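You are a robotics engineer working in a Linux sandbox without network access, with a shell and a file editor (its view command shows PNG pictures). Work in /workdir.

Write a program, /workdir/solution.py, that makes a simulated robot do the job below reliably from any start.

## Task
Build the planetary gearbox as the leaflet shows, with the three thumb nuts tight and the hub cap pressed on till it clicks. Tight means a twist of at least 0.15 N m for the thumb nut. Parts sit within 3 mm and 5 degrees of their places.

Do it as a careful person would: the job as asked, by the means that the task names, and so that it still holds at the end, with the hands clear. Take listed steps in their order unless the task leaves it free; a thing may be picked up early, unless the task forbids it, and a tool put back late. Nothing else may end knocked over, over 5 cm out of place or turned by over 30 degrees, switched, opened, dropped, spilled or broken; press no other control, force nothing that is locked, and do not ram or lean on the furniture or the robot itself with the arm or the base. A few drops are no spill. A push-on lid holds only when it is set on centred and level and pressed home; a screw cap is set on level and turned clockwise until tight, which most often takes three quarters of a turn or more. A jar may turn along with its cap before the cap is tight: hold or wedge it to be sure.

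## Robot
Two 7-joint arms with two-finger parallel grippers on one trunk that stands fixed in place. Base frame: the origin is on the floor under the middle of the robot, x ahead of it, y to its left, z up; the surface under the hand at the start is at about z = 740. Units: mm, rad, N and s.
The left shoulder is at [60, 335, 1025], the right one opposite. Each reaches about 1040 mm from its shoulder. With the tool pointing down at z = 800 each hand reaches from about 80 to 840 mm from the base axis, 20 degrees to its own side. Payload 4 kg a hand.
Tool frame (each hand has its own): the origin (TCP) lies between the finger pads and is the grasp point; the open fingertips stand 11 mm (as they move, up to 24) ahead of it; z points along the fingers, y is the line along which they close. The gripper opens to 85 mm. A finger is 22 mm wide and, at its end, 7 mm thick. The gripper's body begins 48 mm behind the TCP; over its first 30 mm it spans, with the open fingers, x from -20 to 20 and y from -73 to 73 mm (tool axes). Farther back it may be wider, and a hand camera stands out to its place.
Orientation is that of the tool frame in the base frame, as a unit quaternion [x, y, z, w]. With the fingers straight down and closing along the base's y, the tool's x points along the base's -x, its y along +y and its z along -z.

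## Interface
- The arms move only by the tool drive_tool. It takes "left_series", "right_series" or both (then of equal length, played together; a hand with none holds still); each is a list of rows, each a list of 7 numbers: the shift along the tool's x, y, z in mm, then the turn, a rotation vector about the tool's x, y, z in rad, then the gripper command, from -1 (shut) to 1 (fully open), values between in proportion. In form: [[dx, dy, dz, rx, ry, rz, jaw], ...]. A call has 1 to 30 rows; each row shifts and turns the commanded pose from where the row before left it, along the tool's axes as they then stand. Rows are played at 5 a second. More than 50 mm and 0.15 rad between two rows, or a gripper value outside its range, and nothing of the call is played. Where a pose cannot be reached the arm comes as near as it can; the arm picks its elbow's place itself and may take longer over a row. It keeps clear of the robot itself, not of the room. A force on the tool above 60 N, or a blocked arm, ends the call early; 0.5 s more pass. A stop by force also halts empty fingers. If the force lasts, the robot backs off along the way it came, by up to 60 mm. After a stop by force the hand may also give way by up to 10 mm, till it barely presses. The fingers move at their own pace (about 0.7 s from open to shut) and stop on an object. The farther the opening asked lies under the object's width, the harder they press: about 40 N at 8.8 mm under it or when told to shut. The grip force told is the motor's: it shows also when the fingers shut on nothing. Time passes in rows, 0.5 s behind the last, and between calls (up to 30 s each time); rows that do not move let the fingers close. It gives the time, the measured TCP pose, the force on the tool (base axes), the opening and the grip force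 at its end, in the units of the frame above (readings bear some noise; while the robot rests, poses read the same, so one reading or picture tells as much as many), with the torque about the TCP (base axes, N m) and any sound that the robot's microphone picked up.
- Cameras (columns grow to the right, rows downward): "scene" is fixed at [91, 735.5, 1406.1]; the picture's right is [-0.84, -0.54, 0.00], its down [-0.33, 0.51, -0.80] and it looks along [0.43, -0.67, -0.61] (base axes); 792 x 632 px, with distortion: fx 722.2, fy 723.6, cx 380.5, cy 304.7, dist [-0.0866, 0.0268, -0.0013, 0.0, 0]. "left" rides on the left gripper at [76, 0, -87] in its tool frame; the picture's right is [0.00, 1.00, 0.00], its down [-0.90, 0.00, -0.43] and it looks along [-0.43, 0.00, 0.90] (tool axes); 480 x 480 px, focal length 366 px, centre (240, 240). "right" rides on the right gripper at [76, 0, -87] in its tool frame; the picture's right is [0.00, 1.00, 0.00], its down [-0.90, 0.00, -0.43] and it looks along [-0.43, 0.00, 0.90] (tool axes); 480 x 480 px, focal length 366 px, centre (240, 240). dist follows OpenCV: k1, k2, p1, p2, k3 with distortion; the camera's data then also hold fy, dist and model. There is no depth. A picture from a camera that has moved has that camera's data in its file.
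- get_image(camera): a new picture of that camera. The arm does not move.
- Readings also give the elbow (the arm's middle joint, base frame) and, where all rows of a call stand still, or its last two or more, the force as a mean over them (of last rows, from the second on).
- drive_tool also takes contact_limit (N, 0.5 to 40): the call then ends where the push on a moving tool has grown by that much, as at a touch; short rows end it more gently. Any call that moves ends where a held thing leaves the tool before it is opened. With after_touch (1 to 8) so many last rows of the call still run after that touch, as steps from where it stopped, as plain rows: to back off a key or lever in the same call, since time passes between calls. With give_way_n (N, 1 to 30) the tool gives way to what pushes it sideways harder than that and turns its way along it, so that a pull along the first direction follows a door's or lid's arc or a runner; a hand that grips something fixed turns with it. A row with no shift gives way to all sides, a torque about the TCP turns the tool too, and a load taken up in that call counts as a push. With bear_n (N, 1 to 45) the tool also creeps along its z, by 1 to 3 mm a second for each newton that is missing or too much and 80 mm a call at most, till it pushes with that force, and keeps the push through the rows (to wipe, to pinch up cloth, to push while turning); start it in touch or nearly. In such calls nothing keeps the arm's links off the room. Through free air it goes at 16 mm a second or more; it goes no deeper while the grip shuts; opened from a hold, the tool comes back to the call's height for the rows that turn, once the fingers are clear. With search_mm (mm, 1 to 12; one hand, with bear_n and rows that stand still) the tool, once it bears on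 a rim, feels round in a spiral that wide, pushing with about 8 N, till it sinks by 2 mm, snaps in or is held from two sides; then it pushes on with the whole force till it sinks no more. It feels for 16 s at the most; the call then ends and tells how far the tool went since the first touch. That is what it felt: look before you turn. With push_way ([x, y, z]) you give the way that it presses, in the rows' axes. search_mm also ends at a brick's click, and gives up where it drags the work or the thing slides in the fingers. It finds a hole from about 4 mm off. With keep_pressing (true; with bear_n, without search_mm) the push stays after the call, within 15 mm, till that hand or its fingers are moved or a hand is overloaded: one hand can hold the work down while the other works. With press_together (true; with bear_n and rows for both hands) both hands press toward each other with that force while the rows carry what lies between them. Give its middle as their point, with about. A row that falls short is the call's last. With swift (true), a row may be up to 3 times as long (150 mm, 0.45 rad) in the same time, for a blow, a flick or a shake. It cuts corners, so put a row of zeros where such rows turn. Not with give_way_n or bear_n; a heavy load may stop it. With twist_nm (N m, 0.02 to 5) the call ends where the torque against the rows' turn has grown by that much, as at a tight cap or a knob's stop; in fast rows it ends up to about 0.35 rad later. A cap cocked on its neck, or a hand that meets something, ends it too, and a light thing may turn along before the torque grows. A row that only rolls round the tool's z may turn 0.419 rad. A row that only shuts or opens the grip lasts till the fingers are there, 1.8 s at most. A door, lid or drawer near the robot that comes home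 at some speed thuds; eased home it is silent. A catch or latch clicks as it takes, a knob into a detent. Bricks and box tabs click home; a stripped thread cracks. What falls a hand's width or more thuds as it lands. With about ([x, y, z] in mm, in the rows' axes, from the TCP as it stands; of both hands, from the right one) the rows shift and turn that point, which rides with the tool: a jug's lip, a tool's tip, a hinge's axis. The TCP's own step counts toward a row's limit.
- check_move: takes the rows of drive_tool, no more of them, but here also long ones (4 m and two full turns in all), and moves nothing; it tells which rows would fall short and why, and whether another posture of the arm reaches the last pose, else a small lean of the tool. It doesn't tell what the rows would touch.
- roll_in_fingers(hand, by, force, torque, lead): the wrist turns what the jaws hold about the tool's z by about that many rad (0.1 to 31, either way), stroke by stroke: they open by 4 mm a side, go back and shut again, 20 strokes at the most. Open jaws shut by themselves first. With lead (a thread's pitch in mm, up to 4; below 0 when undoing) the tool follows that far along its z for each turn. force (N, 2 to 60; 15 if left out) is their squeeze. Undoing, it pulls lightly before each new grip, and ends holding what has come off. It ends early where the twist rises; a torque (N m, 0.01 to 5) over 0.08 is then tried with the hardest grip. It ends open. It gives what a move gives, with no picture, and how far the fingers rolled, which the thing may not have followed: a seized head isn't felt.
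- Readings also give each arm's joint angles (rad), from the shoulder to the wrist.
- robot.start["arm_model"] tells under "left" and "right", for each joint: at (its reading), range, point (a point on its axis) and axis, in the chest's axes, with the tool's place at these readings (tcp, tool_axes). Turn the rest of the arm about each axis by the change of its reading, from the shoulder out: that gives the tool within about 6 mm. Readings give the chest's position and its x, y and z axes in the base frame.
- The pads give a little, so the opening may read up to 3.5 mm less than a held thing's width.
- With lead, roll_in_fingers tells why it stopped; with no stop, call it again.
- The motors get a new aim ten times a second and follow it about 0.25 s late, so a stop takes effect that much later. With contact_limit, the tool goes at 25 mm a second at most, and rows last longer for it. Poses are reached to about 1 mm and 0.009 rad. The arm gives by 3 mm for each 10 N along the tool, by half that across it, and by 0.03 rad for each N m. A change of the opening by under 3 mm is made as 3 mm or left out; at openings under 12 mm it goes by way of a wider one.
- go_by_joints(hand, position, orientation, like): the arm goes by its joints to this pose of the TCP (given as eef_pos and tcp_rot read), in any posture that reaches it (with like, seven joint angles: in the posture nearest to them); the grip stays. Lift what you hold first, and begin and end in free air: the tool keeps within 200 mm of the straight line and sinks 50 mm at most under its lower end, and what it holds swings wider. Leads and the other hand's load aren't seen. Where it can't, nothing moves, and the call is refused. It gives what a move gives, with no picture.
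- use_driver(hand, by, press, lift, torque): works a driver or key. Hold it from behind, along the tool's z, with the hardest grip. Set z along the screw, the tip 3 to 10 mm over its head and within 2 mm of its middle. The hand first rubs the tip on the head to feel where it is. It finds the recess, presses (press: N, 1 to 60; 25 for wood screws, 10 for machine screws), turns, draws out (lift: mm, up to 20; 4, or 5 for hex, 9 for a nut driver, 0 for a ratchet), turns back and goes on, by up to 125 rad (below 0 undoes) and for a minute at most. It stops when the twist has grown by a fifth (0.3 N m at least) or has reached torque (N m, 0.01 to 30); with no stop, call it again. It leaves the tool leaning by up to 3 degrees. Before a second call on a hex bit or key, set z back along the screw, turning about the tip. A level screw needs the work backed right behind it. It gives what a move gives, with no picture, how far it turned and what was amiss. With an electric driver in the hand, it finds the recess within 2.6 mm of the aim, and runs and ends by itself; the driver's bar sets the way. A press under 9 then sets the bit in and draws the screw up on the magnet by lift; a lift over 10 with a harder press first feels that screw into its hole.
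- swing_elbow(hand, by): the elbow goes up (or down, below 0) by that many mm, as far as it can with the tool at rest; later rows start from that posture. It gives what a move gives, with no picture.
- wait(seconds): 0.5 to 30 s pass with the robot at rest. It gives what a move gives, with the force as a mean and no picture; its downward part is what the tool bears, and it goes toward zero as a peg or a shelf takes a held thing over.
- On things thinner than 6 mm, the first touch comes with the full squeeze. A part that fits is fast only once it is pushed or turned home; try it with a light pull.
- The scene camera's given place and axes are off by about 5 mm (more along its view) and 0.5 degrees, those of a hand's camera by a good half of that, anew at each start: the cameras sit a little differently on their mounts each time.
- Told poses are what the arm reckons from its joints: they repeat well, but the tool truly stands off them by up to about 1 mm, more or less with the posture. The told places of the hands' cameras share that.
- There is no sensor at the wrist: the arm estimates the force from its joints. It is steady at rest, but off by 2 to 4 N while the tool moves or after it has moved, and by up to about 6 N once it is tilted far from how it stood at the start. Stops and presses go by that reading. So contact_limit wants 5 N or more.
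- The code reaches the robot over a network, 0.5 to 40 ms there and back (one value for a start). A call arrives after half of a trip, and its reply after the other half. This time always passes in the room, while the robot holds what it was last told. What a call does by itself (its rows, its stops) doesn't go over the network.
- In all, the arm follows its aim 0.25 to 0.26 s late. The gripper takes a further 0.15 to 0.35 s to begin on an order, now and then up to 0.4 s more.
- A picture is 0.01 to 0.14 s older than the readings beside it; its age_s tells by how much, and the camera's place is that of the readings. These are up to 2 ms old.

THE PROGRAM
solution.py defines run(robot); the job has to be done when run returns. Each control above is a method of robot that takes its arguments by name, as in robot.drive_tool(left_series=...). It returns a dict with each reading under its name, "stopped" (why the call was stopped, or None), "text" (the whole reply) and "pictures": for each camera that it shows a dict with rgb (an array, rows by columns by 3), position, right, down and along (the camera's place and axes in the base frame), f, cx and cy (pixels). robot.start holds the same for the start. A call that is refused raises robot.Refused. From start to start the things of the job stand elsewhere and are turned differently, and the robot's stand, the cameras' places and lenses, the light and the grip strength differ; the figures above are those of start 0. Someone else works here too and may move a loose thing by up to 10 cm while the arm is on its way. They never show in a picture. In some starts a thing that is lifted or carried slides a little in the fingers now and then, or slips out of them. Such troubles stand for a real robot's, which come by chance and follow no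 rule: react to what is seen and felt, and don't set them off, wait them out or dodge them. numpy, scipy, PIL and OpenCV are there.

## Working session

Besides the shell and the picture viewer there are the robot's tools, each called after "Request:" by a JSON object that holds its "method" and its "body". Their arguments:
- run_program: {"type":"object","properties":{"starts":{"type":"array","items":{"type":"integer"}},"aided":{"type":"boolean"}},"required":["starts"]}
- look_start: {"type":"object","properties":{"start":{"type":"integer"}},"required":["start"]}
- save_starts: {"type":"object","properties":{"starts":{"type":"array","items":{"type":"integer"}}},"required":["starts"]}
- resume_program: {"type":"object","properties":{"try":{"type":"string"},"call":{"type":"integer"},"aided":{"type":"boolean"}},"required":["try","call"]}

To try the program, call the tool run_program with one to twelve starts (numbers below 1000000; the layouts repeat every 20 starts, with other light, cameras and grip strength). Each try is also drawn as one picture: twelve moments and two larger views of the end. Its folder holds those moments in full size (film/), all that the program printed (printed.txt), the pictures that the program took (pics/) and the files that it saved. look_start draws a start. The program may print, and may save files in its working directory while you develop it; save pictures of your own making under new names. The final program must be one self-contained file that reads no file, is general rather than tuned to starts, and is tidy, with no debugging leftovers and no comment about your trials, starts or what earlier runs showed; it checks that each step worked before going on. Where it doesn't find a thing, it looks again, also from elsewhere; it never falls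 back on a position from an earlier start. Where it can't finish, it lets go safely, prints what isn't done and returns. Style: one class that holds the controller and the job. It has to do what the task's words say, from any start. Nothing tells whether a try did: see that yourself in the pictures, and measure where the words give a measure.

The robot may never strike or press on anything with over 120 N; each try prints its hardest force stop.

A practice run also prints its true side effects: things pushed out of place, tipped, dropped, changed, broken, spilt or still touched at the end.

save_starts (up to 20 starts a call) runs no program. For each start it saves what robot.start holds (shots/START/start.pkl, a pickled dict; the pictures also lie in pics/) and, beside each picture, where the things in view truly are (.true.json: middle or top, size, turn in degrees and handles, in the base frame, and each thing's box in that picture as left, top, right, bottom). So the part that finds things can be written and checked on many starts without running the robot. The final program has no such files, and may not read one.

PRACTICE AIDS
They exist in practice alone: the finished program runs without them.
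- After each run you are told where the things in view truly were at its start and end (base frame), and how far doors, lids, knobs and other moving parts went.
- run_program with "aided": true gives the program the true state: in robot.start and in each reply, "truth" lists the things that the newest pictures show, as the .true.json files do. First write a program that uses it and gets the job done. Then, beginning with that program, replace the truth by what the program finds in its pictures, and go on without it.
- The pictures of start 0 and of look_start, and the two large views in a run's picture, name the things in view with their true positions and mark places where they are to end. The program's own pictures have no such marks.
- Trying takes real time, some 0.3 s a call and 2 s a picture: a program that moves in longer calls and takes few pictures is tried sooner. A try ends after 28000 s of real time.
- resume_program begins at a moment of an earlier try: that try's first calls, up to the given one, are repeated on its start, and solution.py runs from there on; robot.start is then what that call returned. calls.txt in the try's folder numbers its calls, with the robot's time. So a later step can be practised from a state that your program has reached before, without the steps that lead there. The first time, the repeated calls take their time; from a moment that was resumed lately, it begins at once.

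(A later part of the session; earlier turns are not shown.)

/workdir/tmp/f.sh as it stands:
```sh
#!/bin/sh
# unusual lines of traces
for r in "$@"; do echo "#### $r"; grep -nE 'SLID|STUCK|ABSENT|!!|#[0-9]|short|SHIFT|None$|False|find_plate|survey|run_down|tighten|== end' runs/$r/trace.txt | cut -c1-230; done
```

Request:
{"method": "run_program", "body": {"starts": [22,24,30,36,38,39]}}

```text
start 22: the program ran to its end; ended at 1281 s after 970 calls; force stops 0; side effects: none; picture: runs/028_start22/film.png
truly, at the start (base frame, mm): gearbox plate middle [570.0, -104.0, 766.0], turned -93.0 degrees; ball bearing middle [405.0, 240.0, 758.0], turned -90.0 degrees; ball bearing middle [405.0, 180.0, 758.0], turned -90.0 degrees; ball bearing middle [405.0, 120.0, 758.0], turned -90.0 degrees; ball bearing middle [405.0, 60.0, 758.0], turned -90.0 degrees; planet gear middle [584.0, 231.0, 756.0], turned -68.0 degrees; gear spacer middle [624.0, 308.0, 749.0], turned -154.0 degrees; planet gear middle [475.0, 150.0, 756.0], turned -79.0 degrees; gear spacer middle [539.0, 109.0, 758.0], turned -115.0 degrees; planet gear middle [419.0, -52.0, 747.0], turned 137.0 degrees; gear spacer middle [572.0, 47.0, 758.0], turned -118.0 degrees; sun gear middle [532.0, 309.0, 752.0], turned 89.0 degrees; ring gear middle [529.0, -295.0, 756.0], turned 164.0 degrees; spider plate middle [599.0, -457.0, 758.0], turned -70.0 degrees; hand wheel middle [445.0, -543.0, 763.0], turned -170.0 degrees; thumb nut middle [371.0, -264.0, 756.0], turned -59.0 degrees
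truly, at the end (base frame, mm): gearbox plate middle [567.0, -105.0, 766.0], turned -96.0 degrees; planet gear middle [552.0, -72.0, 757.0], turned -80.0 degrees; gear spacer middle [552.0, -72.0, 766.0], turned -130.0 degrees; planet gear middle [546.0, -134.0, 757.0], turned -111.0 degrees; planet gear middle [603.0, -109.0, 757.0], turned 37.0 degrees; gear spacer middle [546.0, -134.0, 766.0], turned -154.0 degrees; sun gear middle [567.0, -104.0, 762.0], turned 84.0 degrees; ring gear middle [567.0, -105.0, 757.0], turned 154.0 degrees; spider plate middle [576.0, -106.0, 779.0], turned -96.0 degrees; hand wheel middle [567.0, -104.0, 787.0], turned -157.0 degrees; thumb nut middle [552.0, -72.0, 790.0], turned -23.0 degrees; thumb nut middle [603.0, -108.0, 790.0], turned 90.0 degrees; thumb nut middle [546.0, -134.0, 790.0], turned 2.0 degrees; hub cap middle [567.0, -104.0, 814.0], turned 42.0 degrees; parts board middle [510.0, 150.0, 750.0], turned -90.0 degrees; parts board middle [510.0, -380.0, 756.0], turned -90.0 degrees
The gearbox is built.

start 24: the program ran to its end; ended at 1335 s after 1013 calls; force stops 0; side effects: none; picture: runs/028_start24/film.png
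truly, at the start (base frame, mm): gearbox plate middle [448.0, -64.0, 766.0], turned -89.0 degrees; ball bearing middle [336.0, 307.0, 758.0], turned -95.0 degrees; ball bearing middle [330.0, 248.0, 758.0], turned -95.0 degrees; ball bearing middle [325.0, 188.0, 758.0], turned -95.0 degrees; ball bearing middle [320.0, 128.0, 758.0], turned -95.0 degrees; planet gear middle [475.0, 321.0, 756.0], turned -138.0 degrees; gear spacer middle [341.0, 339.0, 758.0], turned -179.0 degrees; planet gear middle [380.0, 193.0, 756.0], turned 155.0 degrees; gear spacer middle [283.0, 130.0, 758.0], turned -39.0 degrees; planet gear middle [423.0, 120.0, 756.0], turned 54.0 degrees; gear spacer middle [466.0, 189.0, 758.0], turned -116.0 degrees; sun gear middle [284.0, 290.0, 759.0], turned 171.0 degrees; ring gear middle [412.0, -242.0, 756.0], turned 26.0 degrees; spider plate middle [499.0, -407.0, 758.0], turned -70.0 degrees; hand wheel middle [302.0, -496.0, 763.0], turned 164.0 degrees; thumb nut middle [300.0, -230.0, 756.0], turned -90.0 degrees
truly, at the end (base frame, mm): gearbox plate middle [443.0, -64.0, 766.0], turned -91.0 degrees; planet gear middle [479.0, -65.0, 757.0], turned 134.0 degrees; planet gear middle [425.0, -95.0, 757.0], turned 162.0 degrees; gear spacer middle [424.0, -95.0, 766.0], turned -130.0 degrees; planet gear middle [426.0, -33.0, 757.0], turned 136.0 degrees; sun gear middle [444.0, -64.0, 762.0], turned 119.0 degrees; ring gear middle [442.0, -64.0, 757.0], turned -41.0 degrees; spider plate middle [452.0, -64.0, 779.0], turned -91.0 degrees; hand wheel middle [444.0, -64.0, 787.0], turned 173.0 degrees; thumb nut middle [479.0, -65.0, 790.0], turned 42.0 degrees; thumb nut middle [426.0, -33.0, 790.0], turned 64.0 degrees; thumb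 nut middle [425.0, -95.0, 790.0], turned 104.0 degrees; hub cap middle [444.0, -64.0, 814.0], turned 105.0 degrees; parts board middle [432.0, 208.0, 750.0], turned -95.0 degrees; parts board middle [410.0, -330.0, 756.0], turned -90.0 degrees; leaflet middle [727.0, -38.0, 873.0], turned -93.0 degrees
The gearbox is built.

start 30: the program ran to its end; ended at 1671 s after 1245 calls; force stops 0; side effects: none; picture: runs/028_start30/film.png
truly, at the start (base frame, mm): gearbox plate middle [644.0, 25.0, 766.0], turned -19.0 degrees; ball bearing middle [455.0, 390.0, 758.0], turned -90.0 degrees; ball bearing middle [455.0, 330.0, 758.0], turned -90.0 degrees; ball bearing middle [455.0, 270.0, 758.0], turned -90.0 degrees; ball bearing middle [455.0, 210.0, 758.0], turned -90.0 degrees; planet gear middle [655.0, 315.0, 756.0], turned -119.0 degrees; gear spacer middle [635.0, 384.0, 758.0], turned -20.0 degrees; planet gear middle [525.0, 300.0, 756.0], turned -79.0 degrees; gear spacer middle [663.0, 167.0, 758.0], turned -52.0 degrees; planet gear middle [528.0, 202.0, 756.0], turned -56.0 degrees; gear spacer middle [584.0, 262.0, 758.0], turned 12.0 degrees; sun gear middle [677.0, 377.0, 761.0], turned 92.0 degrees; ring gear middle [560.0, -175.0, 756.0], turned -86.0 degrees; spider plate middle [648.0, -307.0, 758.0], turned -70.0 degrees; hand wheel middle [436.0, -357.0, 772.0], turned 104.0 degrees; thumb nut middle [405.0, -187.0, 749.0], turned -157.0 degrees
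truly, at the end (base frame, mm): gearbox plate middle [644.0, 26.0, 766.0], turned -19.0 degrees; planet gear middle [609.0, 19.0, 757.0], turned 175.0 degrees; gear spacer middle [609.0, 18.0, 766.0], turned -99.0 degrees; planet gear middle [668.0, -2.0, 757.0], turned -33.0 degrees; gear spacer middle [668.0, -2.0, 766.0], turned -12.0 degrees; planet gear middle [656.0, 59.0, 757.0], turned -64.0 degrees; gear spacer middle [656.0, 59.0, 766.0], turned -6.0 degrees; sun gear middle [644.0, 26.0, 762.0], turned 40.0 degrees; ring gear middle [645.0, 26.0, 757.0], turned 1.0 degrees; spider plate middle [647.0, 34.0, 779.0], turned -19.0 degrees; hand wheel middle [645.0, 26.0, 787.0], turned 99.0 degrees; thumb nut middle [656.0, 60.0, 790.0], turned 26.0 degrees; thumb nut middle [668.0, -2.0, 790.0], turned 86.0 degrees; thumb nut middle [609.0, 19.0, 790.0], turned 108.0 degrees; hub cap middle [645.0, 26.0, 814.0], turned -111.0 degrees; parts board middle [560.0, -229.0, 756.0], turned -90.0 degrees
Not done: a nut is not known to be fast

start 36: the program ran to its end; ended at 1260 s after 936 calls; force stops 0; side effects: none; picture: runs/028_start36/film.png
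truly, at the start (base frame, mm): gearbox plate middle [567.0, 85.0, 766.0], turned 66.0 degrees; ball bearing middle [405.0, 440.0, 758.0], turned -90.0 degrees; ball bearing middle [405.0, 380.0, 758.0], turned -90.0 degrees; ball bearing middle [405.0, 320.0, 758.0], turned -90.0 degrees; ball bearing middle [405.0, 260.0, 758.0], turned -90.0 degrees; planet gear middle [593.0, 448.0, 756.0], turned -108.0 degrees; gear spacer middle [392.0, 473.0, 758.0], turned -157.0 degrees; planet gear middle [475.0, 350.0, 756.0], turned -79.0 degrees; gear spacer middle [524.0, 340.0, 758.0], turned -134.0 degrees; planet gear middle [515.0, 253.0, 756.0], turned 60.0 degrees; gear spacer middle [570.0, 299.0, 758.0], turned -96.0 degrees; sun gear middle [671.0, 410.0, 757.0], turned -179.0 degrees; ring gear middle [516.0, -111.0, 756.0], turned -92.0 degrees; spider plate middle [598.0, -257.0, 758.0], turned -70.0 degrees; hand wheel middle [352.0, -339.0, 763.0], turned 71.0 degrees; thumb nut middle [373.0, -122.0, 756.0], turned -104.0 degrees
truly, at the end (base frame, mm): gearbox plate middle [566.0, 87.0, 766.0], turned 65.0 degrees; planet gear middle [569.0, 52.0, 757.0], turned -60.0 degrees; gear spacer middle [596.0, 107.0, 766.0], turned 148.0 degrees; planet gear middle [595.0, 108.0, 757.0], turned -149.0 degrees; gear spacer middle [534.0, 103.0, 766.0], turned -42.0 degrees; planet gear middle [534.0, 103.0, 757.0], turned 151.0 degrees; sun gear middle [566.0, 88.0, 762.0], turned -157.0 degrees; ring gear middle [566.0, 88.0, 757.0], turned -172.0 degrees; spider plate middle [573.0, 92.0, 779.0], turned -55.0 degrees; hand wheel middle [566.0, 88.0, 787.0], turned 80.0 degrees; thumb nut middle [533.0, 103.0, 790.0], turned -53.0 degrees; thumb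 nut middle [569.0, 51.0, 790.0], turned 139.0 degrees; thumb nut middle [595.0, 108.0, 790.0], turned 51.0 degrees; hub cap middle [566.0, 88.0, 814.0], turned 140.0 degrees; parts board middle [510.0, -180.0, 756.0], turned -90.0 degrees; parts board middle [510.0, 350.0, 750.0], turned -90.0 degrees
The gearbox is built.

start 38: the program ran to its end; ended at 1610 s after 1348 calls; force stops 0; side effects: none; picture: runs/028_start38/film.png
truly, at the start (base frame, mm): gearbox plate middle [532.0, -5.0, 766.0], turned -90.0 degrees; ball bearing middle [355.0, 340.0, 758.0], turned -90.0 degrees; ball bearing middle [355.0, 280.0, 758.0], turned -90.0 degrees; ball bearing middle [355.0, 220.0, 758.0], turned -90.0 degrees; ball bearing middle [355.0, 160.0, 758.0], turned -90.0 degrees; planet gear middle [575.0, 366.0, 756.0], turned -159.0 degrees; gear spacer middle [476.0, 299.0, 758.0], turned 19.0 degrees; planet gear middle [433.0, 239.0, 756.0], turned -35.0 degrees; gear spacer middle [492.0, 216.0, 758.0], turned 16.0 degrees; planet gear middle [465.0, 116.0, 756.0], turned 86.0 degrees; gear spacer middle [306.0, 163.0, 749.0], turned -46.0 degrees; sun gear middle [381.0, 408.0, 752.0], turned 160.0 degrees; ring gear middle [485.0, -182.0, 756.0], turned 12.0 degrees; spider plate middle [549.0, -357.0, 758.0], turned -70.0 degrees; hand wheel middle [288.0, -446.0, 763.0], turned 55.0 degrees; thumb nut middle [308.0, -242.0, 751.0], turned 138.0 degrees
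truly, at the end (base frame, mm): gearbox plate middle [530.0, -4.0, 766.0], turned -90.0 degrees; planet gear middle [566.0, -4.0, 757.0], turned -75.0 degrees; gear spacer middle [511.0, -35.0, 766.0], turned -6.0 degrees; planet gear middle [512.0, 27.0, 757.0], turned -12.0 degrees; gear spacer middle [566.0, -4.0, 766.0], turned 102.0 degrees; planet gear middle [511.0, -35.0, 757.0], turned 45.0 degrees; gear spacer middle [512.0, 27.0, 766.0], turned -16.0 degrees; sun gear middle [530.0, -3.0, 762.0], turned 147.0 degrees; ring gear middle [530.0, -4.0, 757.0], turned -50.0 degrees; spider plate middle [538.0, -4.0, 779.0], turned -90.0 degrees; hand wheel middle [530.0, -3.0, 787.0], turned 81.0 degrees; thumb nut middle [511.0, -35.0, 790.0], turned -45.0 degrees; thumb nut middle [512.0, 27.0, 790.0], turned 80.0 degrees; thumb nut middle [566.0, -4.0, 790.0], turned -76.0 degrees; hub cap middle [530.0, -3.0, 814.0], turned -49.0 degrees; parts board middle [460.0, -280.0, 756.0], turned -90.0 degrees
The gearbox is built.

start 39: the program ran to its end; ended at 1275 s after 923 calls; force stops 0; side effects: none; picture: runs/028_start39/film.png
truly, at the start (base frame, mm): gearbox plate middle [577.0, 41.0, 766.0], turned -95.0 degrees; ball bearing middle [455.0, 390.0, 758.0], turned -90.0 degrees; ball bearing middle [455.0, 330.0, 758.0], turned -90.0 degrees; ball bearing middle [455.0, 270.0, 758.0], turned -90.0 degrees; ball bearing middle [455.0, 210.0, 758.0], turned -90.0 degrees; planet gear middle [635.0, 366.0, 756.0], turned -2.0 degrees; gear spacer middle [570.0, 321.0, 758.0], turned 0.0 degrees; planet gear middle [627.0, 196.0, 756.0], turned -31.0 degrees; gear spacer middle [422.0, 285.0, 758.0], turned 9.0 degrees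; planet gear middle [515.0, 170.0, 756.0], turned -2.0 degrees; gear spacer middle [440.0, 176.0, 758.0], turned 99.0 degrees; sun gear middle [557.0, 456.0, 757.0], turned -175.0 degrees; ring gear middle [602.0, -148.0, 756.0], turned 116.0 degrees; spider plate middle [648.0, -307.0, 758.0], turned -70.0 degrees; hand wheel middle [550.0, -394.0, 763.0], turned 158.0 degrees; thumb nut middle [427.0, -106.0, 756.0], turned -89.0 degrees
truly, at the end (base frame, mm): gearbox plate middle [573.0, 45.0, 766.0], turned -96.0 degrees; planet gear middle [609.0, 42.0, 757.0], turned 29.0 degrees; gear spacer middle [609.0, 42.0, 766.0], turned 25.0 degrees; planet gear middle [559.0, 78.0, 757.0], turned -31.0 degrees; gear spacer middle [552.0, 16.0, 766.0], turned -92.0 degrees; planet gear middle [552.0, 16.0, 757.0], turned -62.0 degrees; gear spacer middle [558.0, 78.0, 766.0], turned 149.0 degrees; sun gear middle [573.0, 45.0, 762.0], turned -176.0 degrees; ring gear middle [573.0, 45.0, 757.0], turned 51.0 degrees; spider plate middle [582.0, 45.0, 779.0], turned -96.0 degrees; hand wheel middle [574.0, 45.0, 787.0], turned -178.0 degrees; thumb nut middle [558.0, 78.0, 790.0], turned -25.0 degrees; thumb nut middle [609.0, 41.0, 790.0], turned -16.0 degrees; thumb nut middle [552.0, 16.0, 790.0], turned -28.0 degrees; hub cap middle [574.0, 46.0, 814.0], turned -22.0 degrees; parts board middle [560.0, -230.0, 756.0], turned -90.0 degrees
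The gearbox is built.
```

```bash
cd /workdir; sh tmp/f.sh 028_start30 028_start38 | cut -c1-200; for s in 22 24 36 39; do sh tmp/f.sh 028_start$s | grep -v "survey\|find_plate" | cut -c1-160; done
```

```text
#### 028_start30
1:  find_plate v2 [642.42  29.5  740.  ] r[  0.    0.  -18.7]
2:  survey left v18 44
3:  survey right v18 41
16:  plan left SHIFT cost 9.1/2.4 open 35 turn [ 6. -8. 89.] in tool [ 9.73  0.   25.55] to [490.  80. 740.] r[ -0.  -0. -90.] turn [12. -0.  0.] 2s
18:  review v32 ABSENT [-0.1   0.01 38.84] tilt 0.5 s0.14 []
112:  held v113 shift [0.82 0.11 1.82] turn [-0.   5.9  0.1] s0.33 SLID
128:  held v128 shift [ 0.12 -0.61 -1.18] turn [ 1.8  0.2 -0.5] s0.52 SLID
135:  plan right SHIFT cost 8.1/0.6 open 38 turn [ -0.   0. -80.] in tool [-9.   -0.   26.89] to [430.   0. 740.] r[ 0.  0. 60.] turn [  0.   0. -15.] 2s
137:  review v136 ABSENT [-0.27 -0.2   2.76] tilt 0.8 s0.25 [29, 15, 14, 16]
142:    #478 t639 drive_tool {} pos[582.7  38.8 833.9] F[-0.1  1.   0.3] w13.2 stop=stopped in row 13 (left hand): the held thing left the tool; the commanded pose is now the measured one
143:!! the nut is not in the fingers
144:  review v142 ABSENT [ 0.09  0.18 -0.49] tilt 0.2 s0.26 [29, 15, 13, 16]
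146:  inspect v144 [583.  39. 749.] None
148:  plan right SHIFT cost 9.0/1.1 open 38 turn [-14.  -5. -55.] in tool [12.66  0.   29.11] to [410.  80. 740.] r[  0.   0. 120.] turn [-24.   0.  -0.] 4s
150:  review v148 ABSENT [-0.21 -0.27  2.5 ] tilt 0.7 s0.25 [29, 15, 14, 16]
170:  run_down left idle -0.09 n 10 plate moved [0.11 1.06] -0.4
179:  tighten [0.02, 0.16, 0.3] Q after 0.05
185:  tighten [0.03, 0.14, 0.08] Q after -0.14
190:  plan right SHIFT cost 8.3/0.4 open 38 turn [ -7.   3. -44.] in tool [ 9.    0.   25.89] to [490. -40. 740.] r[ 0.  0. 30.] turn [ 0.  0. -0.] 2s
192:  review v184 ABSENT [-0.09  0.04  4.89] tilt 1.0 s0.21 [0, 15, 14, 16]
212:  run_down left idle -0.04 n 10 plate moved [ 0.33 -0.04] -0.2
222:  tighten [0.08, 0.15] Q after -0.18
228:  tighten [0.06, 0.04, 0.14] Q after -0.19
234:  tighten [0.14, 0.04, 0.04] Q after -0.11
239:  tighten [0.07, 0.01] Q after -0.16
245:  tighten [0.06, 0.06, 0.2] Q after -0.1
249:  survey right v231 37
251:  plan left SHIFT cost 26.7/5.1 open 38 turn [-56.   3.  -6.] in tool [ 0.46 -0.   17.86] to [508.18  73.19 752.43] r[-86.9  23.3   0. ] turn [ 34.  -4. -15.] 5s
253:  review v236 ABSENT [-0.18 -0.   -0.96] tilt 0.1 s0.27 [29, 16, 14, 16]
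256:  plan left SHIFT cost 10.9/3.5 open 38 turn [-44.   9. -13.] in tool [ 8.14  0.   29.47] to [510. 100. 740.] r[0. 0. 0.] turn [43. -0.  0.] 6s
258:    #911 t1240 drive_tool {} pos[514.6  96.4 844.8] F[-1.8 -0.4  0. ] w12.8 stop=stopped in row 5 (left hand): the held thing left the tool; the commanded pose is now the measured one
259:!! the nut is not in the fingers
260:  review v241 ABSENT [ 0.43 -0.08 -0.57] tilt 0.3 s0.26 [29, 16, 14, 16]
263:  plan left SHIFT cost 25.1/3.6 open 38 turn [-56.   1.  -2.] in tool [ 1.46  0.   16.86] to [511.82  73.19 752.43] r[-86.9 -23.3   0. ] turn [34.  4. 15.] 4s
265:  review v246 ABSENT [-0.69 -0.17  0.13] tilt 0.6 s0.27 [29, 16, 14, 16]
268:  plan left SHIFT cost 10.4/3.0 open 38 turn [-44.  -3.  15.] in tool [ 9.14  0.   27.47] to [510. 100. 740.] r[ 0.  0. 30.] turn [43. -0. -0.] 6s
270:  review v251 ABSENT [ 0.19  0.14 -0.37] tilt 0.2 s0.25 [29, 16, 13, 16]
290:  run_down left idle -0.09 n 10 plate moved [ 0.31 -0.55] -0.0
299:  tighten [-0.06, 0.19] Q after 0.02
304:    #1085 t1502 drive_tool {} pos[666.7  -6.6 821.7] F[-3.6  1.9  2.6] w0.0 stop=stopped in row 3 (left hand): the arm was blocked; the commanded pose is now the measured one
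305:!! the arm was stopped
309:  run_down left idle -0.08 n 1 plate moved [-0.03 -0.35] -0.1
315:  tighten [-0.06, 0.03, 0.12] Q after -0.13
320:    #1126 t1539 drive_tool {} pos[667.1  -7.2 821.5] F[-2.8  4.4  2.8] w0.0 stop=stopped in row 3 (left hand): the arm was blocked; the commanded pose is now the measured one
321:!! the arm was stopped
325:  run_down left idle -0.07 n 1 plate moved [-0.06 -0.2 ] -0.0
331:  tighten [0.01, -0.03, 0.12] Q after -0.03
336:    #1170 t1580 drive_tool {} pos[667.3  -6.5 821.7] F[-4.9  2.9  2.7] w0.0 stop=stopped in row 3 (left hand): the arm was blocked; the commanded pose is now the measured one
337:!! the arm was stopped
358:    #1235 HEARD snap
361:!! Not done: a nut is not known to be fast
362:== end call 1245 t1671 real 1639
#### 028_start38
1:  find_plate v2 [532.17  -7.2  740.  ] r[ -0.   -0.  -90.1]
2:  survey left v18 52
3:  survey right v18 48
33:  inspect v46 [476. 299. 756.] None
34:  inspect v48 [306. 163. 756.] None
35:  inspect v50 [492. 217. 756.] None
50:  held v63 shift [-1.03  0.02 -0.19] turn [-0.1 -3.2  0.1] s0.46 SLID
106:  held v113 shift [0.72 0.08 0.8 ] turn [ 0.1  3.9 -0.6] s0.37 SLID
115:  held v121 shift [0.24 0.15 1.33] turn [ 0.  4. -0.] s0.60 SLID
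147:  run_down right idle -0.03 n 10 plate moved [-1.61 -0.01] -0.6
159:  tighten [-0.03, -0.03] Q after -0.06
168:  tighten [0.12, 0.14, 0.1] Q after -0.05
173:  tighten [0.05, 0.16] Q after -0.13
179:  tighten [0.03, 0.08, 0.19] Q after -0.09
185:  tighten [0.15, 0.15, -0.01] Q after -0.07
186:!! the nut is not felt to be tight
190:  run_down right idle 0.01 n 1 plate moved [-0.01 -0.09] 0.0
196:  tighten [0.13, 0.09, 0.13] Q after 0.0
202:  tighten [0.08, 0.21, 0.14] Q after -0.04
208:  tighten [0.1, 0.04, 0.06] Q after -0.04
214:  tighten [0.07, 0.14, 0.07] Q after -0.12
220:  tighten [0.03, 0.02, 0.12] Q after -0.04
221:!! the nut is not felt to be tight
225:  run_down right idle 0.02 n 1 plate moved [-0.23 -0.01] -0.0
231:  tighten [0.15, 0.11, 0.1] Q after -0.07
237:  tighten [0.18, 0.07, 0.05] Q after 0.01
246:  tighten [0.1, -0.01, 0.12] Q after 0.04
252:  tighten [0.14, 0.23, 0.11] Q after -0.11
258:  tighten [0.17, 0.21, 0.07] Q after 0.04
280:  run_down right idle 0.02 n 10 plate moved [-2.19 -0.26] 0.6
291:  tighten [0.05, 0.15, 0.14] Q after 0.0
297:  tighten [0.04, 0.22, 0.14] Q after -0.11
303:  tighten [0.1, 0.16, 0.1] Q after -0.12
309:  tighten [0.11, 0.19, 0.14] Q after -0.09
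315:  tighten [0.07, 0.16, 0.07] Q after -0.11
316:!! the nut is not felt to be tight
320:  run_down right idle -0.02 n 1 plate moved [-0.33 -0.05] -0.1
326:  tighten [0.06, 0.14, 0.16] Q after -0.13
332:  tighten [0.05, 0.0, 0.11] Q after -0.08
338:  tighten [0.02, 0.18, 0.17] Q after -0.06
343:  plan right SHIFT cost 10.7/3.3 open 38 turn [-18. -17. -69.] in tool [15.99  0.   28.56] to [370. -60. 740.] r[ 0.  0. 60.] turn [-51.  -7.  14.] 4s
345:  review v288 ABSENT [ 0.06 -0.44  0.21] tilt 0.2 s0.24 [0, 16, 15, 14]
365:  run_down right idle 0.01 n 10 plate moved [ 0.18 -0.43] -0.1
376:  tighten [0.02, 0.04, 0.07] Q after -0.13
384:  tighten [0.21, 0.15, 0.14] Q after -0.05
390:  tighten [0.17, 0.16, 0.15] Q after -0.09
408:  held v339 shift [0.03 0.24 1.33] turn [-0.   2.2  0.1] s0.61 SLID
413:    #1339 HEARD snap
416:!! The gearbox is built.
417:== end call 1348 t1610 real 1746
#### 028_start22
147:  run_down right idle 0.07 n 10 plate moved [-1.78 -0.41] -0.6
158:  tighten [0.24, 0.26, 0.06] Q after 0.13
164:  tighten [0.15, 0.28, 0.28] Q after 0.08
170:  tighten [0.45, 0.31, 0.31] Q after -0.04
193:  run_down right idle 0.08 n 10 plate moved [-1.32 -0.36] -0.2
204:  tighten [0.56, 0.31, 0.53] Q after -0.05
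210:  tighten [0.25, 0.21, 0.4] Q after 0.05
232:  run_down right idle 0.07 n 10 plate moved [-2.02 -1.09] -1.0
243:  tighten [0.27, 0.32, 0.44] Q after -0.04
249:  tighten [0.39, 0.42, 0.45] Q after -0.06
266:  pick v240 False w 35.7 grip 0.1
267:  review v241 ABSENT [-0.01 -0.07  4.32] tilt 0.4 s0.09 [1, 13, 15, 13]
269:  inspect v243 [ 350. -435.  748.] None
270:  inspect v244 [ 475. -465.  756.] None
273:  plan right SHIFT cost 8.7/2.0 open 35 turn [ 1. 10. 33.] in tool [-13.17  -0.    28.79] to [ 410. -140.  740.] r[  0.   0. -30.] turn [34. -0. -0.] 3s
275:  review v252 ABSENT [ 0.35 -0.05 11.29] tilt 0.6 s0.21 [1, 13, 15, 16]
285:    #961 HEARD snap
288:!! The gearbox is built.
289:== end call 970 t1280 real 1291
#### 028_start24
43:  plan left SHIFT cost 9.5/1.6 open 33 turn [20. -4. 54.] in tool [18.9   0.   37.37] to [290.   0. 740.] r[0. 0. 0.] turn [34. -0.  0.] 7s
45:  review v57 ABSENT [-0.14  0.23  7.23] tilt 0.5 s0.12 []
95:  held v102 shift [-1.12 -0.07 -0.07] turn [-0.1  0.1 -0. ] s0.51 SLID
135:  plan right SHIFT cost 8.1/0.6 open 38 turn [-11.   5. -45.] in tool [ 0.87  0.   27.7 ] to [ 570. -100.  740.] r[ 0.  0. 60.] turn [-12.   0.  -0.] 2s
137:  review v138 ABSENT [-0.12  0.2  -0.19] tilt 0.2 s0.23 [1, 15, 15, 13]
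157:  run_down right idle 0.04 n 10 plate moved [-0.68  0.56] -0.9
169:  tighten [0.33, 0.39, 0.22] Q after -0.09
175:  tighten [0.32, 0.14, 0.33] Q after 0.09
180:  plan right SHIFT cost 9.1/1.0 open 38 turn [-11.   5. -45.] in tool [-0.13  0.   27.7 ] to [ 290. -100.  740.] r[ 0.  0. 60.] turn [-12.   0.  -0.] 3s
182:  review v176 ABSENT [-0.01 -0.16 -0.41] tilt 0.0 s0.25 [1, 15, 15, 14]
203:  run_down left idle -0.04 n 10 plate moved [-1.21  0.94] -0.4
213:  tighten [0.24, 0.2] Q after -0.14
219:  tighten [0.2, 0.28, 0.22] Q after -0.05
224:  plan right SHIFT cost 8.7/0.9 open 38 turn [  -8.   11. -105.] in tool [ 1.87  0.   27.7 ] to [ 570. -160.  740.] r[  0.   0. 120.] turn [-12.   0.  -0.] 
226:  review v213 ABSENT [ 0.05 -0.3  -0.26] tilt 0.1 s0.26 [1, 15, 15, 13]
247:  run_down right idle 0.06 n 10 plate moved [-0.2  -1.64] -0.4
258:  tighten [0.25, 0.32, 0.26] Q after -0.03
264:  tighten [0.22, 0.46, 0.45] Q after 0.09
287:    #1005 HEARD snap
290:!! The gearbox is built.
291:== end call 1013 t1335 real 1305
#### 028_start36
20:  held v33 shift [-0.81 -0.03 -1.44] turn [ -0.  -15.5   0.1] s0.72 SLID
45:  plan left SHIFT cost 7.1/0.6 open 33 turn [  5.  11. -45.] in tool [13.05  0.   39.27] to [390. 100. 740.] r[ 0.  0. 30.] turn [ 12.  -2. -15.] 7s
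47:  review v57 ABSENT [-0.09 -0.05  4.51] tilt 1.1 s0.10 []
148:  run_down right idle 0.02 n 10 plate moved [-0.3   0.58] -0.5
157:  tighten [0.19, 0.32, 0.21] Q after -0.14
163:  tighten [0.36, 0.35, 0.26] Q after 0.02
168:  plan right SHIFT cost 9.2/1.2 open 38 turn [ -6.   5. -86.] in tool [11.66  0.   27.11] to [410.  20. 740.] r[  0.   0. 180.] turn [-24.   0.  -0.] 4s
170:  review v164 ABSENT [-0.06  0.2  -0.38] tilt 0.0 s0.21 [19, 24, 25, 27]
191:  run_down left idle 0.14 n 10 plate moved [-1.66  0.47] -0.6
203:  tighten [0.36, 0.45, 0.53] Q after -0.1
209:  tighten [0.54, 0.26, 0.21] Q after 0.02
231:  run_down left idle 0.18 n 10 plate moved [-1.6   1.54] 0.9
243:  tighten [0.51, 0.42, 0.56] Q after 0.05
249:  tighten [0.43, 0.57, 0.31] Q after 0.05
272:    #926 HEARD snap
275:!! The gearbox is built.
276:== end call 936 t1260 real 1327
#### 028_start39
15:  inspect v30 [419. 286. 756.] None
16:  inspect v32 [438. 179. 756.] None
17:  inspect v34 [571. 323. 756.] None
46:  plan left SHIFT cost 7.5/0.4 open 33 turn [-2.  1.  3.] in tool [13.05  0.   39.27] to [430.  80. 740.] r[0. 0. 0.] turn [12. -0.  0.] 6s
48:  review v62 ABSENT [-0.03 -0.28  7.37] tilt 0.1 s0.12 []
149:  run_down right idle -0.04 n 10 plate moved [-0.86  1.29] 0.2
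159:  tighten [0.24, 0.16, 0.34] Q after -0.09
165:  tighten [0.28, 0.36, 0.25] Q after -0.01
187:  run_down right idle 0.02 n 10 plate moved [-1.23  1.41] -0.0
198:  tighten [0.1, 0.17, 0.16] Q after -0.15
204:  tighten [0.12, 0.29, 0.18] Q after -0.08
228:  run_down right idle -0.08 n 11 plate moved [-0.67 -0.6 ] -0.0
235:  tighten [0.15, 0.22, 0.17] Q after -0.09
241:  tighten [0.35, 0.07, 0.32] Q after -0.22
264:    #914 HEARD snap
267:!! The gearbox is built.
268:== end call 923 t1275 real 1290
```

```bash
cd /workdir; ls runs | tr '\n' ' '; sed -n 135,260p runs/028_start38/trace.txt | cut -c1-150; grep -m3 "pick" runs/028_start{38,30,39,22,36,24}/trace.txt
```

```text
002_start1 003_start0 004_start0 005_start0 006_start0 007_start1 007_start13 007_start3 007_start8 008_start4 009_start0 009_start1 009_start13 009_start17 009_start3 009_start8 010_start0 010_start6 011_start0 012_start0 013_start12 013_start6 013_start7 014_start12 015_start12 016_start12 017_start12 018_start12 019_start12 020_start12 021_start12 022_start12 023_start12 024_start0 024_start1 024_start13 024_start17 024_start3 024_start8 025_start1 025_start10 025_start17 025_start4 025_start6 025_start9 026_start1 026_start10 026_start17 026_start4 026_start6 026_start9 027_start11 027_start14 027_start15 027_start2 027_start5 027_start7 028_start22 028_start24 028_start30 028_start36 028_start38 028_start39 == f13 call 448 t589 real 486
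    nut v139 z 49.34 yaw 2.0 Q -0.01 F [-0.6, 0.5, 0.2] off [0.15 0.02]
  plate v140 [-1.25 -0.22 -0.04] [-0.02 -0.02 -0.16] True
    nut v140 z 48.37 yaw 4.3 Q -0.03 F [0.4, 2.1, -0.2] off [1.51 0.52]
    nut v141 z 48.13 yaw 7.5 Q -0.04 F [1.1, 1.4, 0.0] off [ 0.44 -0.36]
    nut v142 z 47.15 yaw 8.5 Q 0.0 F [0.5, 2.4, -0.1] off [0.57 0.33]
    nut v143 z 46.55 yaw 8.0 Q -0.02 F [-0.5, 1.0, 0.9] off [ 0.66 -0.4 ]
    nut v144 z 45.84 yaw 10.5 Q -0.17 F [0.8, 0.0, 0.4] off [0.48 0.02]
    nut v145 z 45.23 yaw 10.7 Q 0.03 F [0.1, 0.1, 0.8] off [0.62 0.43]
    nut v146 z 44.34 yaw 11.0 Q -0.01 F [0.7, 1.3, -0.4] off [ 0.99 -0.27]
    nut v147 z 43.56 yaw 11.4 Q -0.09 F [0.7, 1.0, -0.4] off [0.48 0.1 ]
    nut v148 z 43.08 yaw 0.0 Q 0.02 F [0.0, 0.6, -0.2] off [-0.17 -0.97]
  run_down right idle -0.03 n 10 plate moved [-1.61 -0.01] -0.6
    nut v149 z 42.87 yaw 29.8 Q 0.02 F [0.0, 0.6, -0.2] off [ 0.67 -1.04]
  pressed [-4.3, -3.3, 44.6] Q -0.03 [-0.2   0.33 -0.28] [ -5.11  -3.33 -30.09]
    nut v150 z 42.87 yaw 15.3 Q -0.1 F [-1.8, -3.7, 44.0] off [-1.04  0.56]
    nut v151 z 42.86 yaw 27.7 Q 0.01 F [-2.5, -2.0, 44.3] off [-0.83  0.78]
    nut v152 z 42.85 yaw 13.6 Q 0.01 F [-2.1, -3.6, 42.5] off [-0.62  0.99]
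    nut v153 z 42.83 yaw 28.7 Q -0.12 F [-1.8, -1.2, 42.8] off [-0.28  1.02]
    nut v154 z 42.81 yaw 13.3 Q -0.13 F [-4.4, -1.8, 45.1] off [0.03 0.95]
    nut v155 z 42.80 yaw 29.9 Q -0.1 F [-2.3, -1.8, 43.4] off [0.3  0.92]
    nut v156 z 42.81 yaw 20.7 Q 0.16 F [-0.1, -1.5, 42.3] off [1.11 0.4 ]
    nut v157 z 42.78 yaw 19.9 Q -0.03 F [2.8, -1.3, 44.0] off [ 2.82 -0.96]
    nut v158 z 42.78 yaw 17.5 Q -0.03 F [6.9, -2.9, 42.0] off [ 3.58 -2.51]
  tighten [-0.03, -0.03] Q after -0.06
    nut v159 z 42.84 yaw 19.1 Q -0.06 F [-0.5, 1.3, 0.0] off [-0.7   0.17]
  pressed [-4.0, -3.8, 45.0] Q 0.06 [-0.69  0.   -0.99] [ -5.25  -3.41 -30.97]
    nut v160 z 42.89 yaw 18.2 Q 0.0 F [-4.8, -5.5, 44.4] off [-0.14 -1.39]
    nut v161 z 42.84 yaw 20.0 Q 0.03 F [-4.0, -6.5, 43.9] off [ 0.22 -2.31]
    nut v162 z 42.87 yaw 10.2 Q 0.14 F [-6.0, -8.7, 46.3] off [ 0.11 -2.91]
    nut v163 z 42.86 yaw 1.3 Q 0.12 F [-5.6, -11.0, 46.1] off [-0.29 -3.09]
    nut v164 z 42.86 yaw 0.2 Q 0.14 F [-8.7, -13.8, 46.7] off [-1.09 -3.06]
    nut v165 z 42.86 yaw 2.2 Q 0.1 F [-11.1, -14.6, 47.2] off [-0.42 -1.81]
  tighten [0.12, 0.14, 0.1] Q after -0.05
    nut v166 z 42.80 yaw 2.9 Q -0.05 F [-0.3, 0.7, -1.1] off [ 0.33 -0.15]
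  pressed [-3.8, -2.7, 43.2] Q -0.01 [-0.23 -0.02 -0.98] [ -5.13  -3.33 -30.2 ]
    nut v167 z 42.80 yaw 0.6 Q 0.05 F [-3.6, -5.4, 45.3] off [ 0.18 -2.47]
    nut v168 z 42.81 yaw 28.5 Q 0.16 F [-5.5, -10.5, 45.8] off [ 0.3 -4.6]
  tighten [0.05, 0.16] Q after -0.13
    nut v169 z 42.80 yaw 28.3 Q -0.13 F [-1.2, -0.4, -0.6] off [0.5  0.14]
  pressed [-5.3, -2.5, 44.0] Q -0.11 [-1.3  -0.22 -0.83] [ -4.91  -3.23 -29.37]
    nut v170 z 42.81 yaw 0.8 Q 0.03 F [-5.5, -5.6, 43.4] off [-0.7  -1.96]
    nut v171 z 42.82 yaw 28.1 Q 0.08 F [-6.9, -9.4, 45.8] off [-0.47 -3.79]
    nut v172 z 42.84 yaw 0.6 Q 0.19 F [-8.1, -13.6, 46.1] off [-0.51 -4.53]
  tighten [0.03, 0.08, 0.19] Q after -0.09
    nut v173 z 42.83 yaw 27.2 Q -0.09 F [0.9, 1.1, -0.2] off [-0.54 -0.22]
  pressed [-2.5, -3.2, 45.3] Q 0.17 [-1.16 -0.29 -1.02] [ -5.21  -3.39 -30.69]
    nut v174 z 42.83 yaw 27.6 Q 0.15 F [-4.1, -5.9, 44.4] off [-0.54 -2.14]
    nut v175 z 42.81 yaw 29.6 Q 0.15 F [-7.3, -10.7, 46.2] off [-0.41 -3.88]
    nut v176 z 42.83 yaw 29.9 Q -0.01 F [-8.6, -14.4, 47.1] off [-0.44 -4.18]
  tighten [0.15, 0.15, -0.01] Q after -0.07
!! the nut is not felt to be tight
  review v177 SEATED [-0.09  0.05  0.07] tilt 0.1 s0.71 [1, 16, 15, 14]
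== f13 call 623 t794 real 759
    nut v178 z 42.83 yaw 0.1 Q 0.01 F [0.2, 1.1, 1.3] off [-0.45  0.34]
  run_down right idle 0.01 n 1 plate moved [-0.01 -0.09] 0.0
    nut v179 z 42.77 yaw 30.0 Q 0.01 F [0.2, 1.1, 1.3] off [-0.52  0.46]
  pressed [-5.6, -4.9, 46.4] Q -0.01 [-0.32  0.51 -0.43] [ -5.45  -3.54 -32.2 ]
    nut v180 z 42.80 yaw 29.5 Q 0.13 F [-6.5, -6.6, 46.5] off [ 0.25 -1.85]
    nut v181 z 42.80 yaw 29.5 Q 0.09 F [-5.9, -8.5, 45.3] off [ 0.7  -3.14]
    nut v182 z 42.85 yaw 1.9 Q 0.13 F [-8.1, -11.6, 45.6] off [ 0.63 -4.18]
  tighten [0.13, 0.09, 0.13] Q after 0.0
    nut v183 z 42.84 yaw 29.0 Q 0.0 F [-0.9, 1.4, -0.9] off [0.14 0.37]
  pressed [-5.6, -3.8, 45.2] Q -0.13 [-0.37  0.61 -0.98] [ -5.33  -3.47 -31.46]
    nut v184 z 42.83 yaw 27.1 Q 0.08 F [-5.0, -5.6, 44.7] off [ 0.24 -1.46]
    nut v185 z 42.81 yaw 0.8 Q 0.21 F [-7.3, -9.3, 46.5] off [ 0.62 -3.22]
    nut v186 z 42.87 yaw 1.6 Q 0.14 F [-6.7, -11.9, 45.7] off [ 0.63 -4.09]
  tighten [0.08, 0.21, 0.14] Q after -0.04
    nut v187 z 42.82 yaw 29.4 Q -0.04 F [-0.2, 1.4, -0.1] off [-0.46  0.29]
  pressed [-5.6, -4.2, 44.1] Q -0.02 [-0.77 -0.38 -1.02] [ -5.32  -3.46 -31.41]
    nut v188 z 42.81 yaw 28.9 Q 0.1 F [-6.5, -7.2, 45.7] off [-0.02 -2.65]
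    nut v189 z 42.82 yaw 28.9 Q 0.04 F [-6.6, -9.2, 44.4] off [ 0.44 -4.26]
    nut v190 z 42.86 yaw 2.1 Q 0.06 F [-8.4, -13.8, 46.8] off [ 0.48 -4.71]
  tighten [0.1, 0.04, 0.06] Q after -0.04
    nut v191 z 42.83 yaw 26.0 Q -0.04 F [0.1, 0.7, 0.1] off [ 0.07 -0.46]
  pressed [-7.2, -4.7, 46.7] Q -0.01 [-1.25  0.06 -0.82] [ -5.51  -3.59 -32.61]
    nut v192 z 42.85 yaw 27.2 Q 0.07 F [-7.3, -7.2, 46.6] off [-0.36 -2.3 ]
    nut v193 z 42.82 yaw 26.6 Q 0.14 F [-6.5, -8.0, 45.9] off [ 0.18 -3.45]
    nut v194 z 42.82 yaw 2.4 Q 0.07 F [-7.5, -12.1, 46.8] off [ 0.26 -4.34]
  tighten [0.07, 0.14, 0.07] Q after -0.12
    nut v195 z 42.83 yaw 26.5 Q -0.12 F [-0.4, 0.3, 0.1] off [-0.18 -0.04]
  pressed [-5.2, -4.1, 45.1] Q 0.03 [-0.1   0.18 -0.78] [ -5.33  -3.48 -31.51]
    nut v196 z 42.84 yaw 27.5 Q 0.03 F [-7.6, -6.0, 45.1] off [ 0.4  -1.94]
    nut v197 z 42.79 yaw 28.6 Q 0.02 F [-6.8, -8.3, 45.4] off [ 0.74 -3.13]
    nut v198 z 42.85 yaw 2.6 Q 0.12 F [-8.1, -13.3, 47.0] off [ 0.58 -4.4 ]
  tighten [0.03, 0.02, 0.12] Q after -0.04
!! the nut is not felt to be tight
  review v199 SEATED [-0.34 -0.12  0.88] tilt 0.1 s0.70 [1, 15, 15, 14]
== f13 call 729 t891 real 890
    nut v200 z 42.86 yaw 0.2 Q 0.02 F [-1.5, 0.3, 0.3] off [0.91 0.36]
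  run_down right idle 0.02 n 1 plate moved [-0.23 -0.01] -0.0
    nut v201 z 42.77 yaw 29.7 Q 0.02 F [-1.5, 0.3, 0.3] off [0.87 0.41]
  pressed [-6.1, -4.6, 45.2] Q 0.02 [-0.73  0.35 -0.35] [ -5.29  -3.45 -31.24]
    nut v202 z 42.83 yaw 28.3 Q 0.15 F [-7.5, -5.9, 45.4] off [ 0.08 -1.91]
    nut v203 z 42.81 yaw 28.1 Q 0.11 F [-7.7, -8.6, 45.4] off [ 0.51 -3.44]
    nut v204 z 42.86 yaw 2.4 Q 0.1 F [-7.4, -11.2, 46.0] off [ 0.79 -3.7 ]
  tighten [0.15, 0.11, 0.1] Q after -0.07
    nut v205 z 42.85 yaw 0.5 Q -0.07 F [-0.6, 0.9, 0.6] off [ 0.24 -0.25]
  pressed [-6.9, -5.0, 45.4] Q 0.01 [-0.07 -0.13 -0.89] [ -5.26  -3.43 -31.08]
    nut v206 z 42.84 yaw 27.7 Q 0.18 F [-6.3, -6.6, 43.6] off [ 0.5  -1.74]
    nut v207 z 42.81 yaw 28.9 Q 0.07 F [-6.8, -9.6, 45.4] off [ 0.81 -3.61]
    nut v208 z 42.87 yaw 2.4 Q 0.05 F [-6.4, -14.5, 46.3] off [ 0.68 -4.55]
  tighten [0.18, 0.07, 0.05] Q after 0.01
    nut v209 z 42.84 yaw 28.7 Q 0.01 F [-0.3, 0.1, -0.7] off [0.13 0.32]
  pressed [-5.4, -3.2, 44.7] Q 0.08 [-1.15  0.36 -0.78] [ -5.14  -3.36 -30.36]
    nut v210 z 42.84 yaw 26.7 Q 0.06 F [-6.2, -5.3, 42.8] off [-0.32 -1.42]
    nut v211 z 42.83 yaw 22.9 Q 0.12 F [-6.3, -7.4, 43.5] off [ 0.11 -2.74]
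    nut v212 z 42.85 yaw 4.2 Q 0.08 F [-5.6, -9.5, 43.9] off [ 0.32 -3.62]
    nut v213 z 42.88 yaw 1.2 Q 0.1 F [-8.9, -15.4, 47.2] off [ 0.23 -4.16]
    nut v214 z 42.87 yaw 0.4 Q -0.01 F [-8.7, -15.1, 44.8] off [ 0.94 -1.79]
    nut v215 z 42.81 yaw 1.2 Q 0.12 F [-6.4, -13.3, 43.8] off [ 1.5  -0.23]
  tighten [0.1, -0.01, 0.12] Q after 0.04
    nut v216 z 42.83 yaw 0.3 Q 0.04 F [-0.8, 0.2, -0.1] off [0.27 0.32]
  pressed [-7.1, -4.1, 44.7] Q 0.03 [-0.28  0.52 -1.05] [ -5.38  -3.51 -31.79]
    nut v217 z 42.84 yaw 27.3 Q 0.14 F [-6.1, -5.6, 43.2] off [ 0.67 -1.8 ]
    nut v218 z 42.83 yaw 26.9 Q 0.23 F [-7.3, -8.0, 46.5] off [ 0.9  -3.58]
    nut v219 z 42.85 yaw 2.5 Q 0.11 F [-8.0, -12.9, 46.4] off [ 0.92 -4.66]
  tighten [0.14, 0.23, 0.11] Q after -0.11
    nut v220 z 42.84 yaw 29.4 Q -0.11 F [-0.6, -0.6, -0.9] off [0.88 0.02]
  pressed [-10.5, -5.9, 45.3] Q 0.11 [-1.53 -0.27 -0.91] [ -3.5   -2.89 -31.49]
    nut v221 z 42.84 yaw 27.0 Q 0.17 F [-11.1, -7.6, 46.5] off [-0.08 -1.21]
    nut v222 z 42.82 yaw 28.0 Q 0.21 F [-9.2, -6.2, 43.7] off [ 0.66 -2.38]
    nut v223 z 42.87 yaw 1.8 Q 0.07 F [-10.9, -10.3, 46.3] off [ 0.76 -3.55]
  tighten [0.17, 0.21, 0.07] Q after 0.04
  review v224 SEATED [-0.11  0.08  0.11] tilt 0.1 s0.71 [1, 15, 15, 14]
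== 14 call 837 t988 real 1029
runs/028_start38/trace.txt:  pick v23 True w 21.8 grip 33.0
runs/028_start38/trace.txt:  pick v31 True w 22.1 grip 32.4
runs/028_start38/trace.txt:  pick v39 True w 22.1 grip 32.7
runs/028_start30/trace.txt:  pick v23 True w 22.0 grip 29.1
runs/028_start30/trace.txt:  pick v31 True w 22.4 grip 28.6
runs/028_start30/trace.txt:  pick v36 True w 22.0 grip 0.7
runs/028_start39/trace.txt:  pick v23 True w 22.0 grip 27.5
runs/028_start39/trace.txt:  pick v37 True w 22.0 grip 28.0
runs/028_start39/trace.txt:  pick v45 True w 22.0 grip 28.4
runs/028_start22/trace.txt:  pick v23 True w 22.0 grip 40.1
runs/028_start22/trace.txt:  pick v31 True w 22.0 grip 39.5
runs/028_start22/trace.txt:  pick v39 True w 22.0 grip 39.3
runs/028_start36/trace.txt:  pick v23 True w 21.9 grip 32.7
runs/028_start36/trace.txt:  pick v31 True w 21.9 grip 32.8
runs/028_start36/trace.txt:  pick v40 True w 21.9 grip 32.9
runs/028_start24/trace.txt:  pick v23 True w 22.1 grip 29.4
runs/028_start24/trace.txt:  pick v31 True w 21.6 grip 29.0
runs/028_start24/trace.txt:  pick v40 True w 22.1 grip 29.1
```

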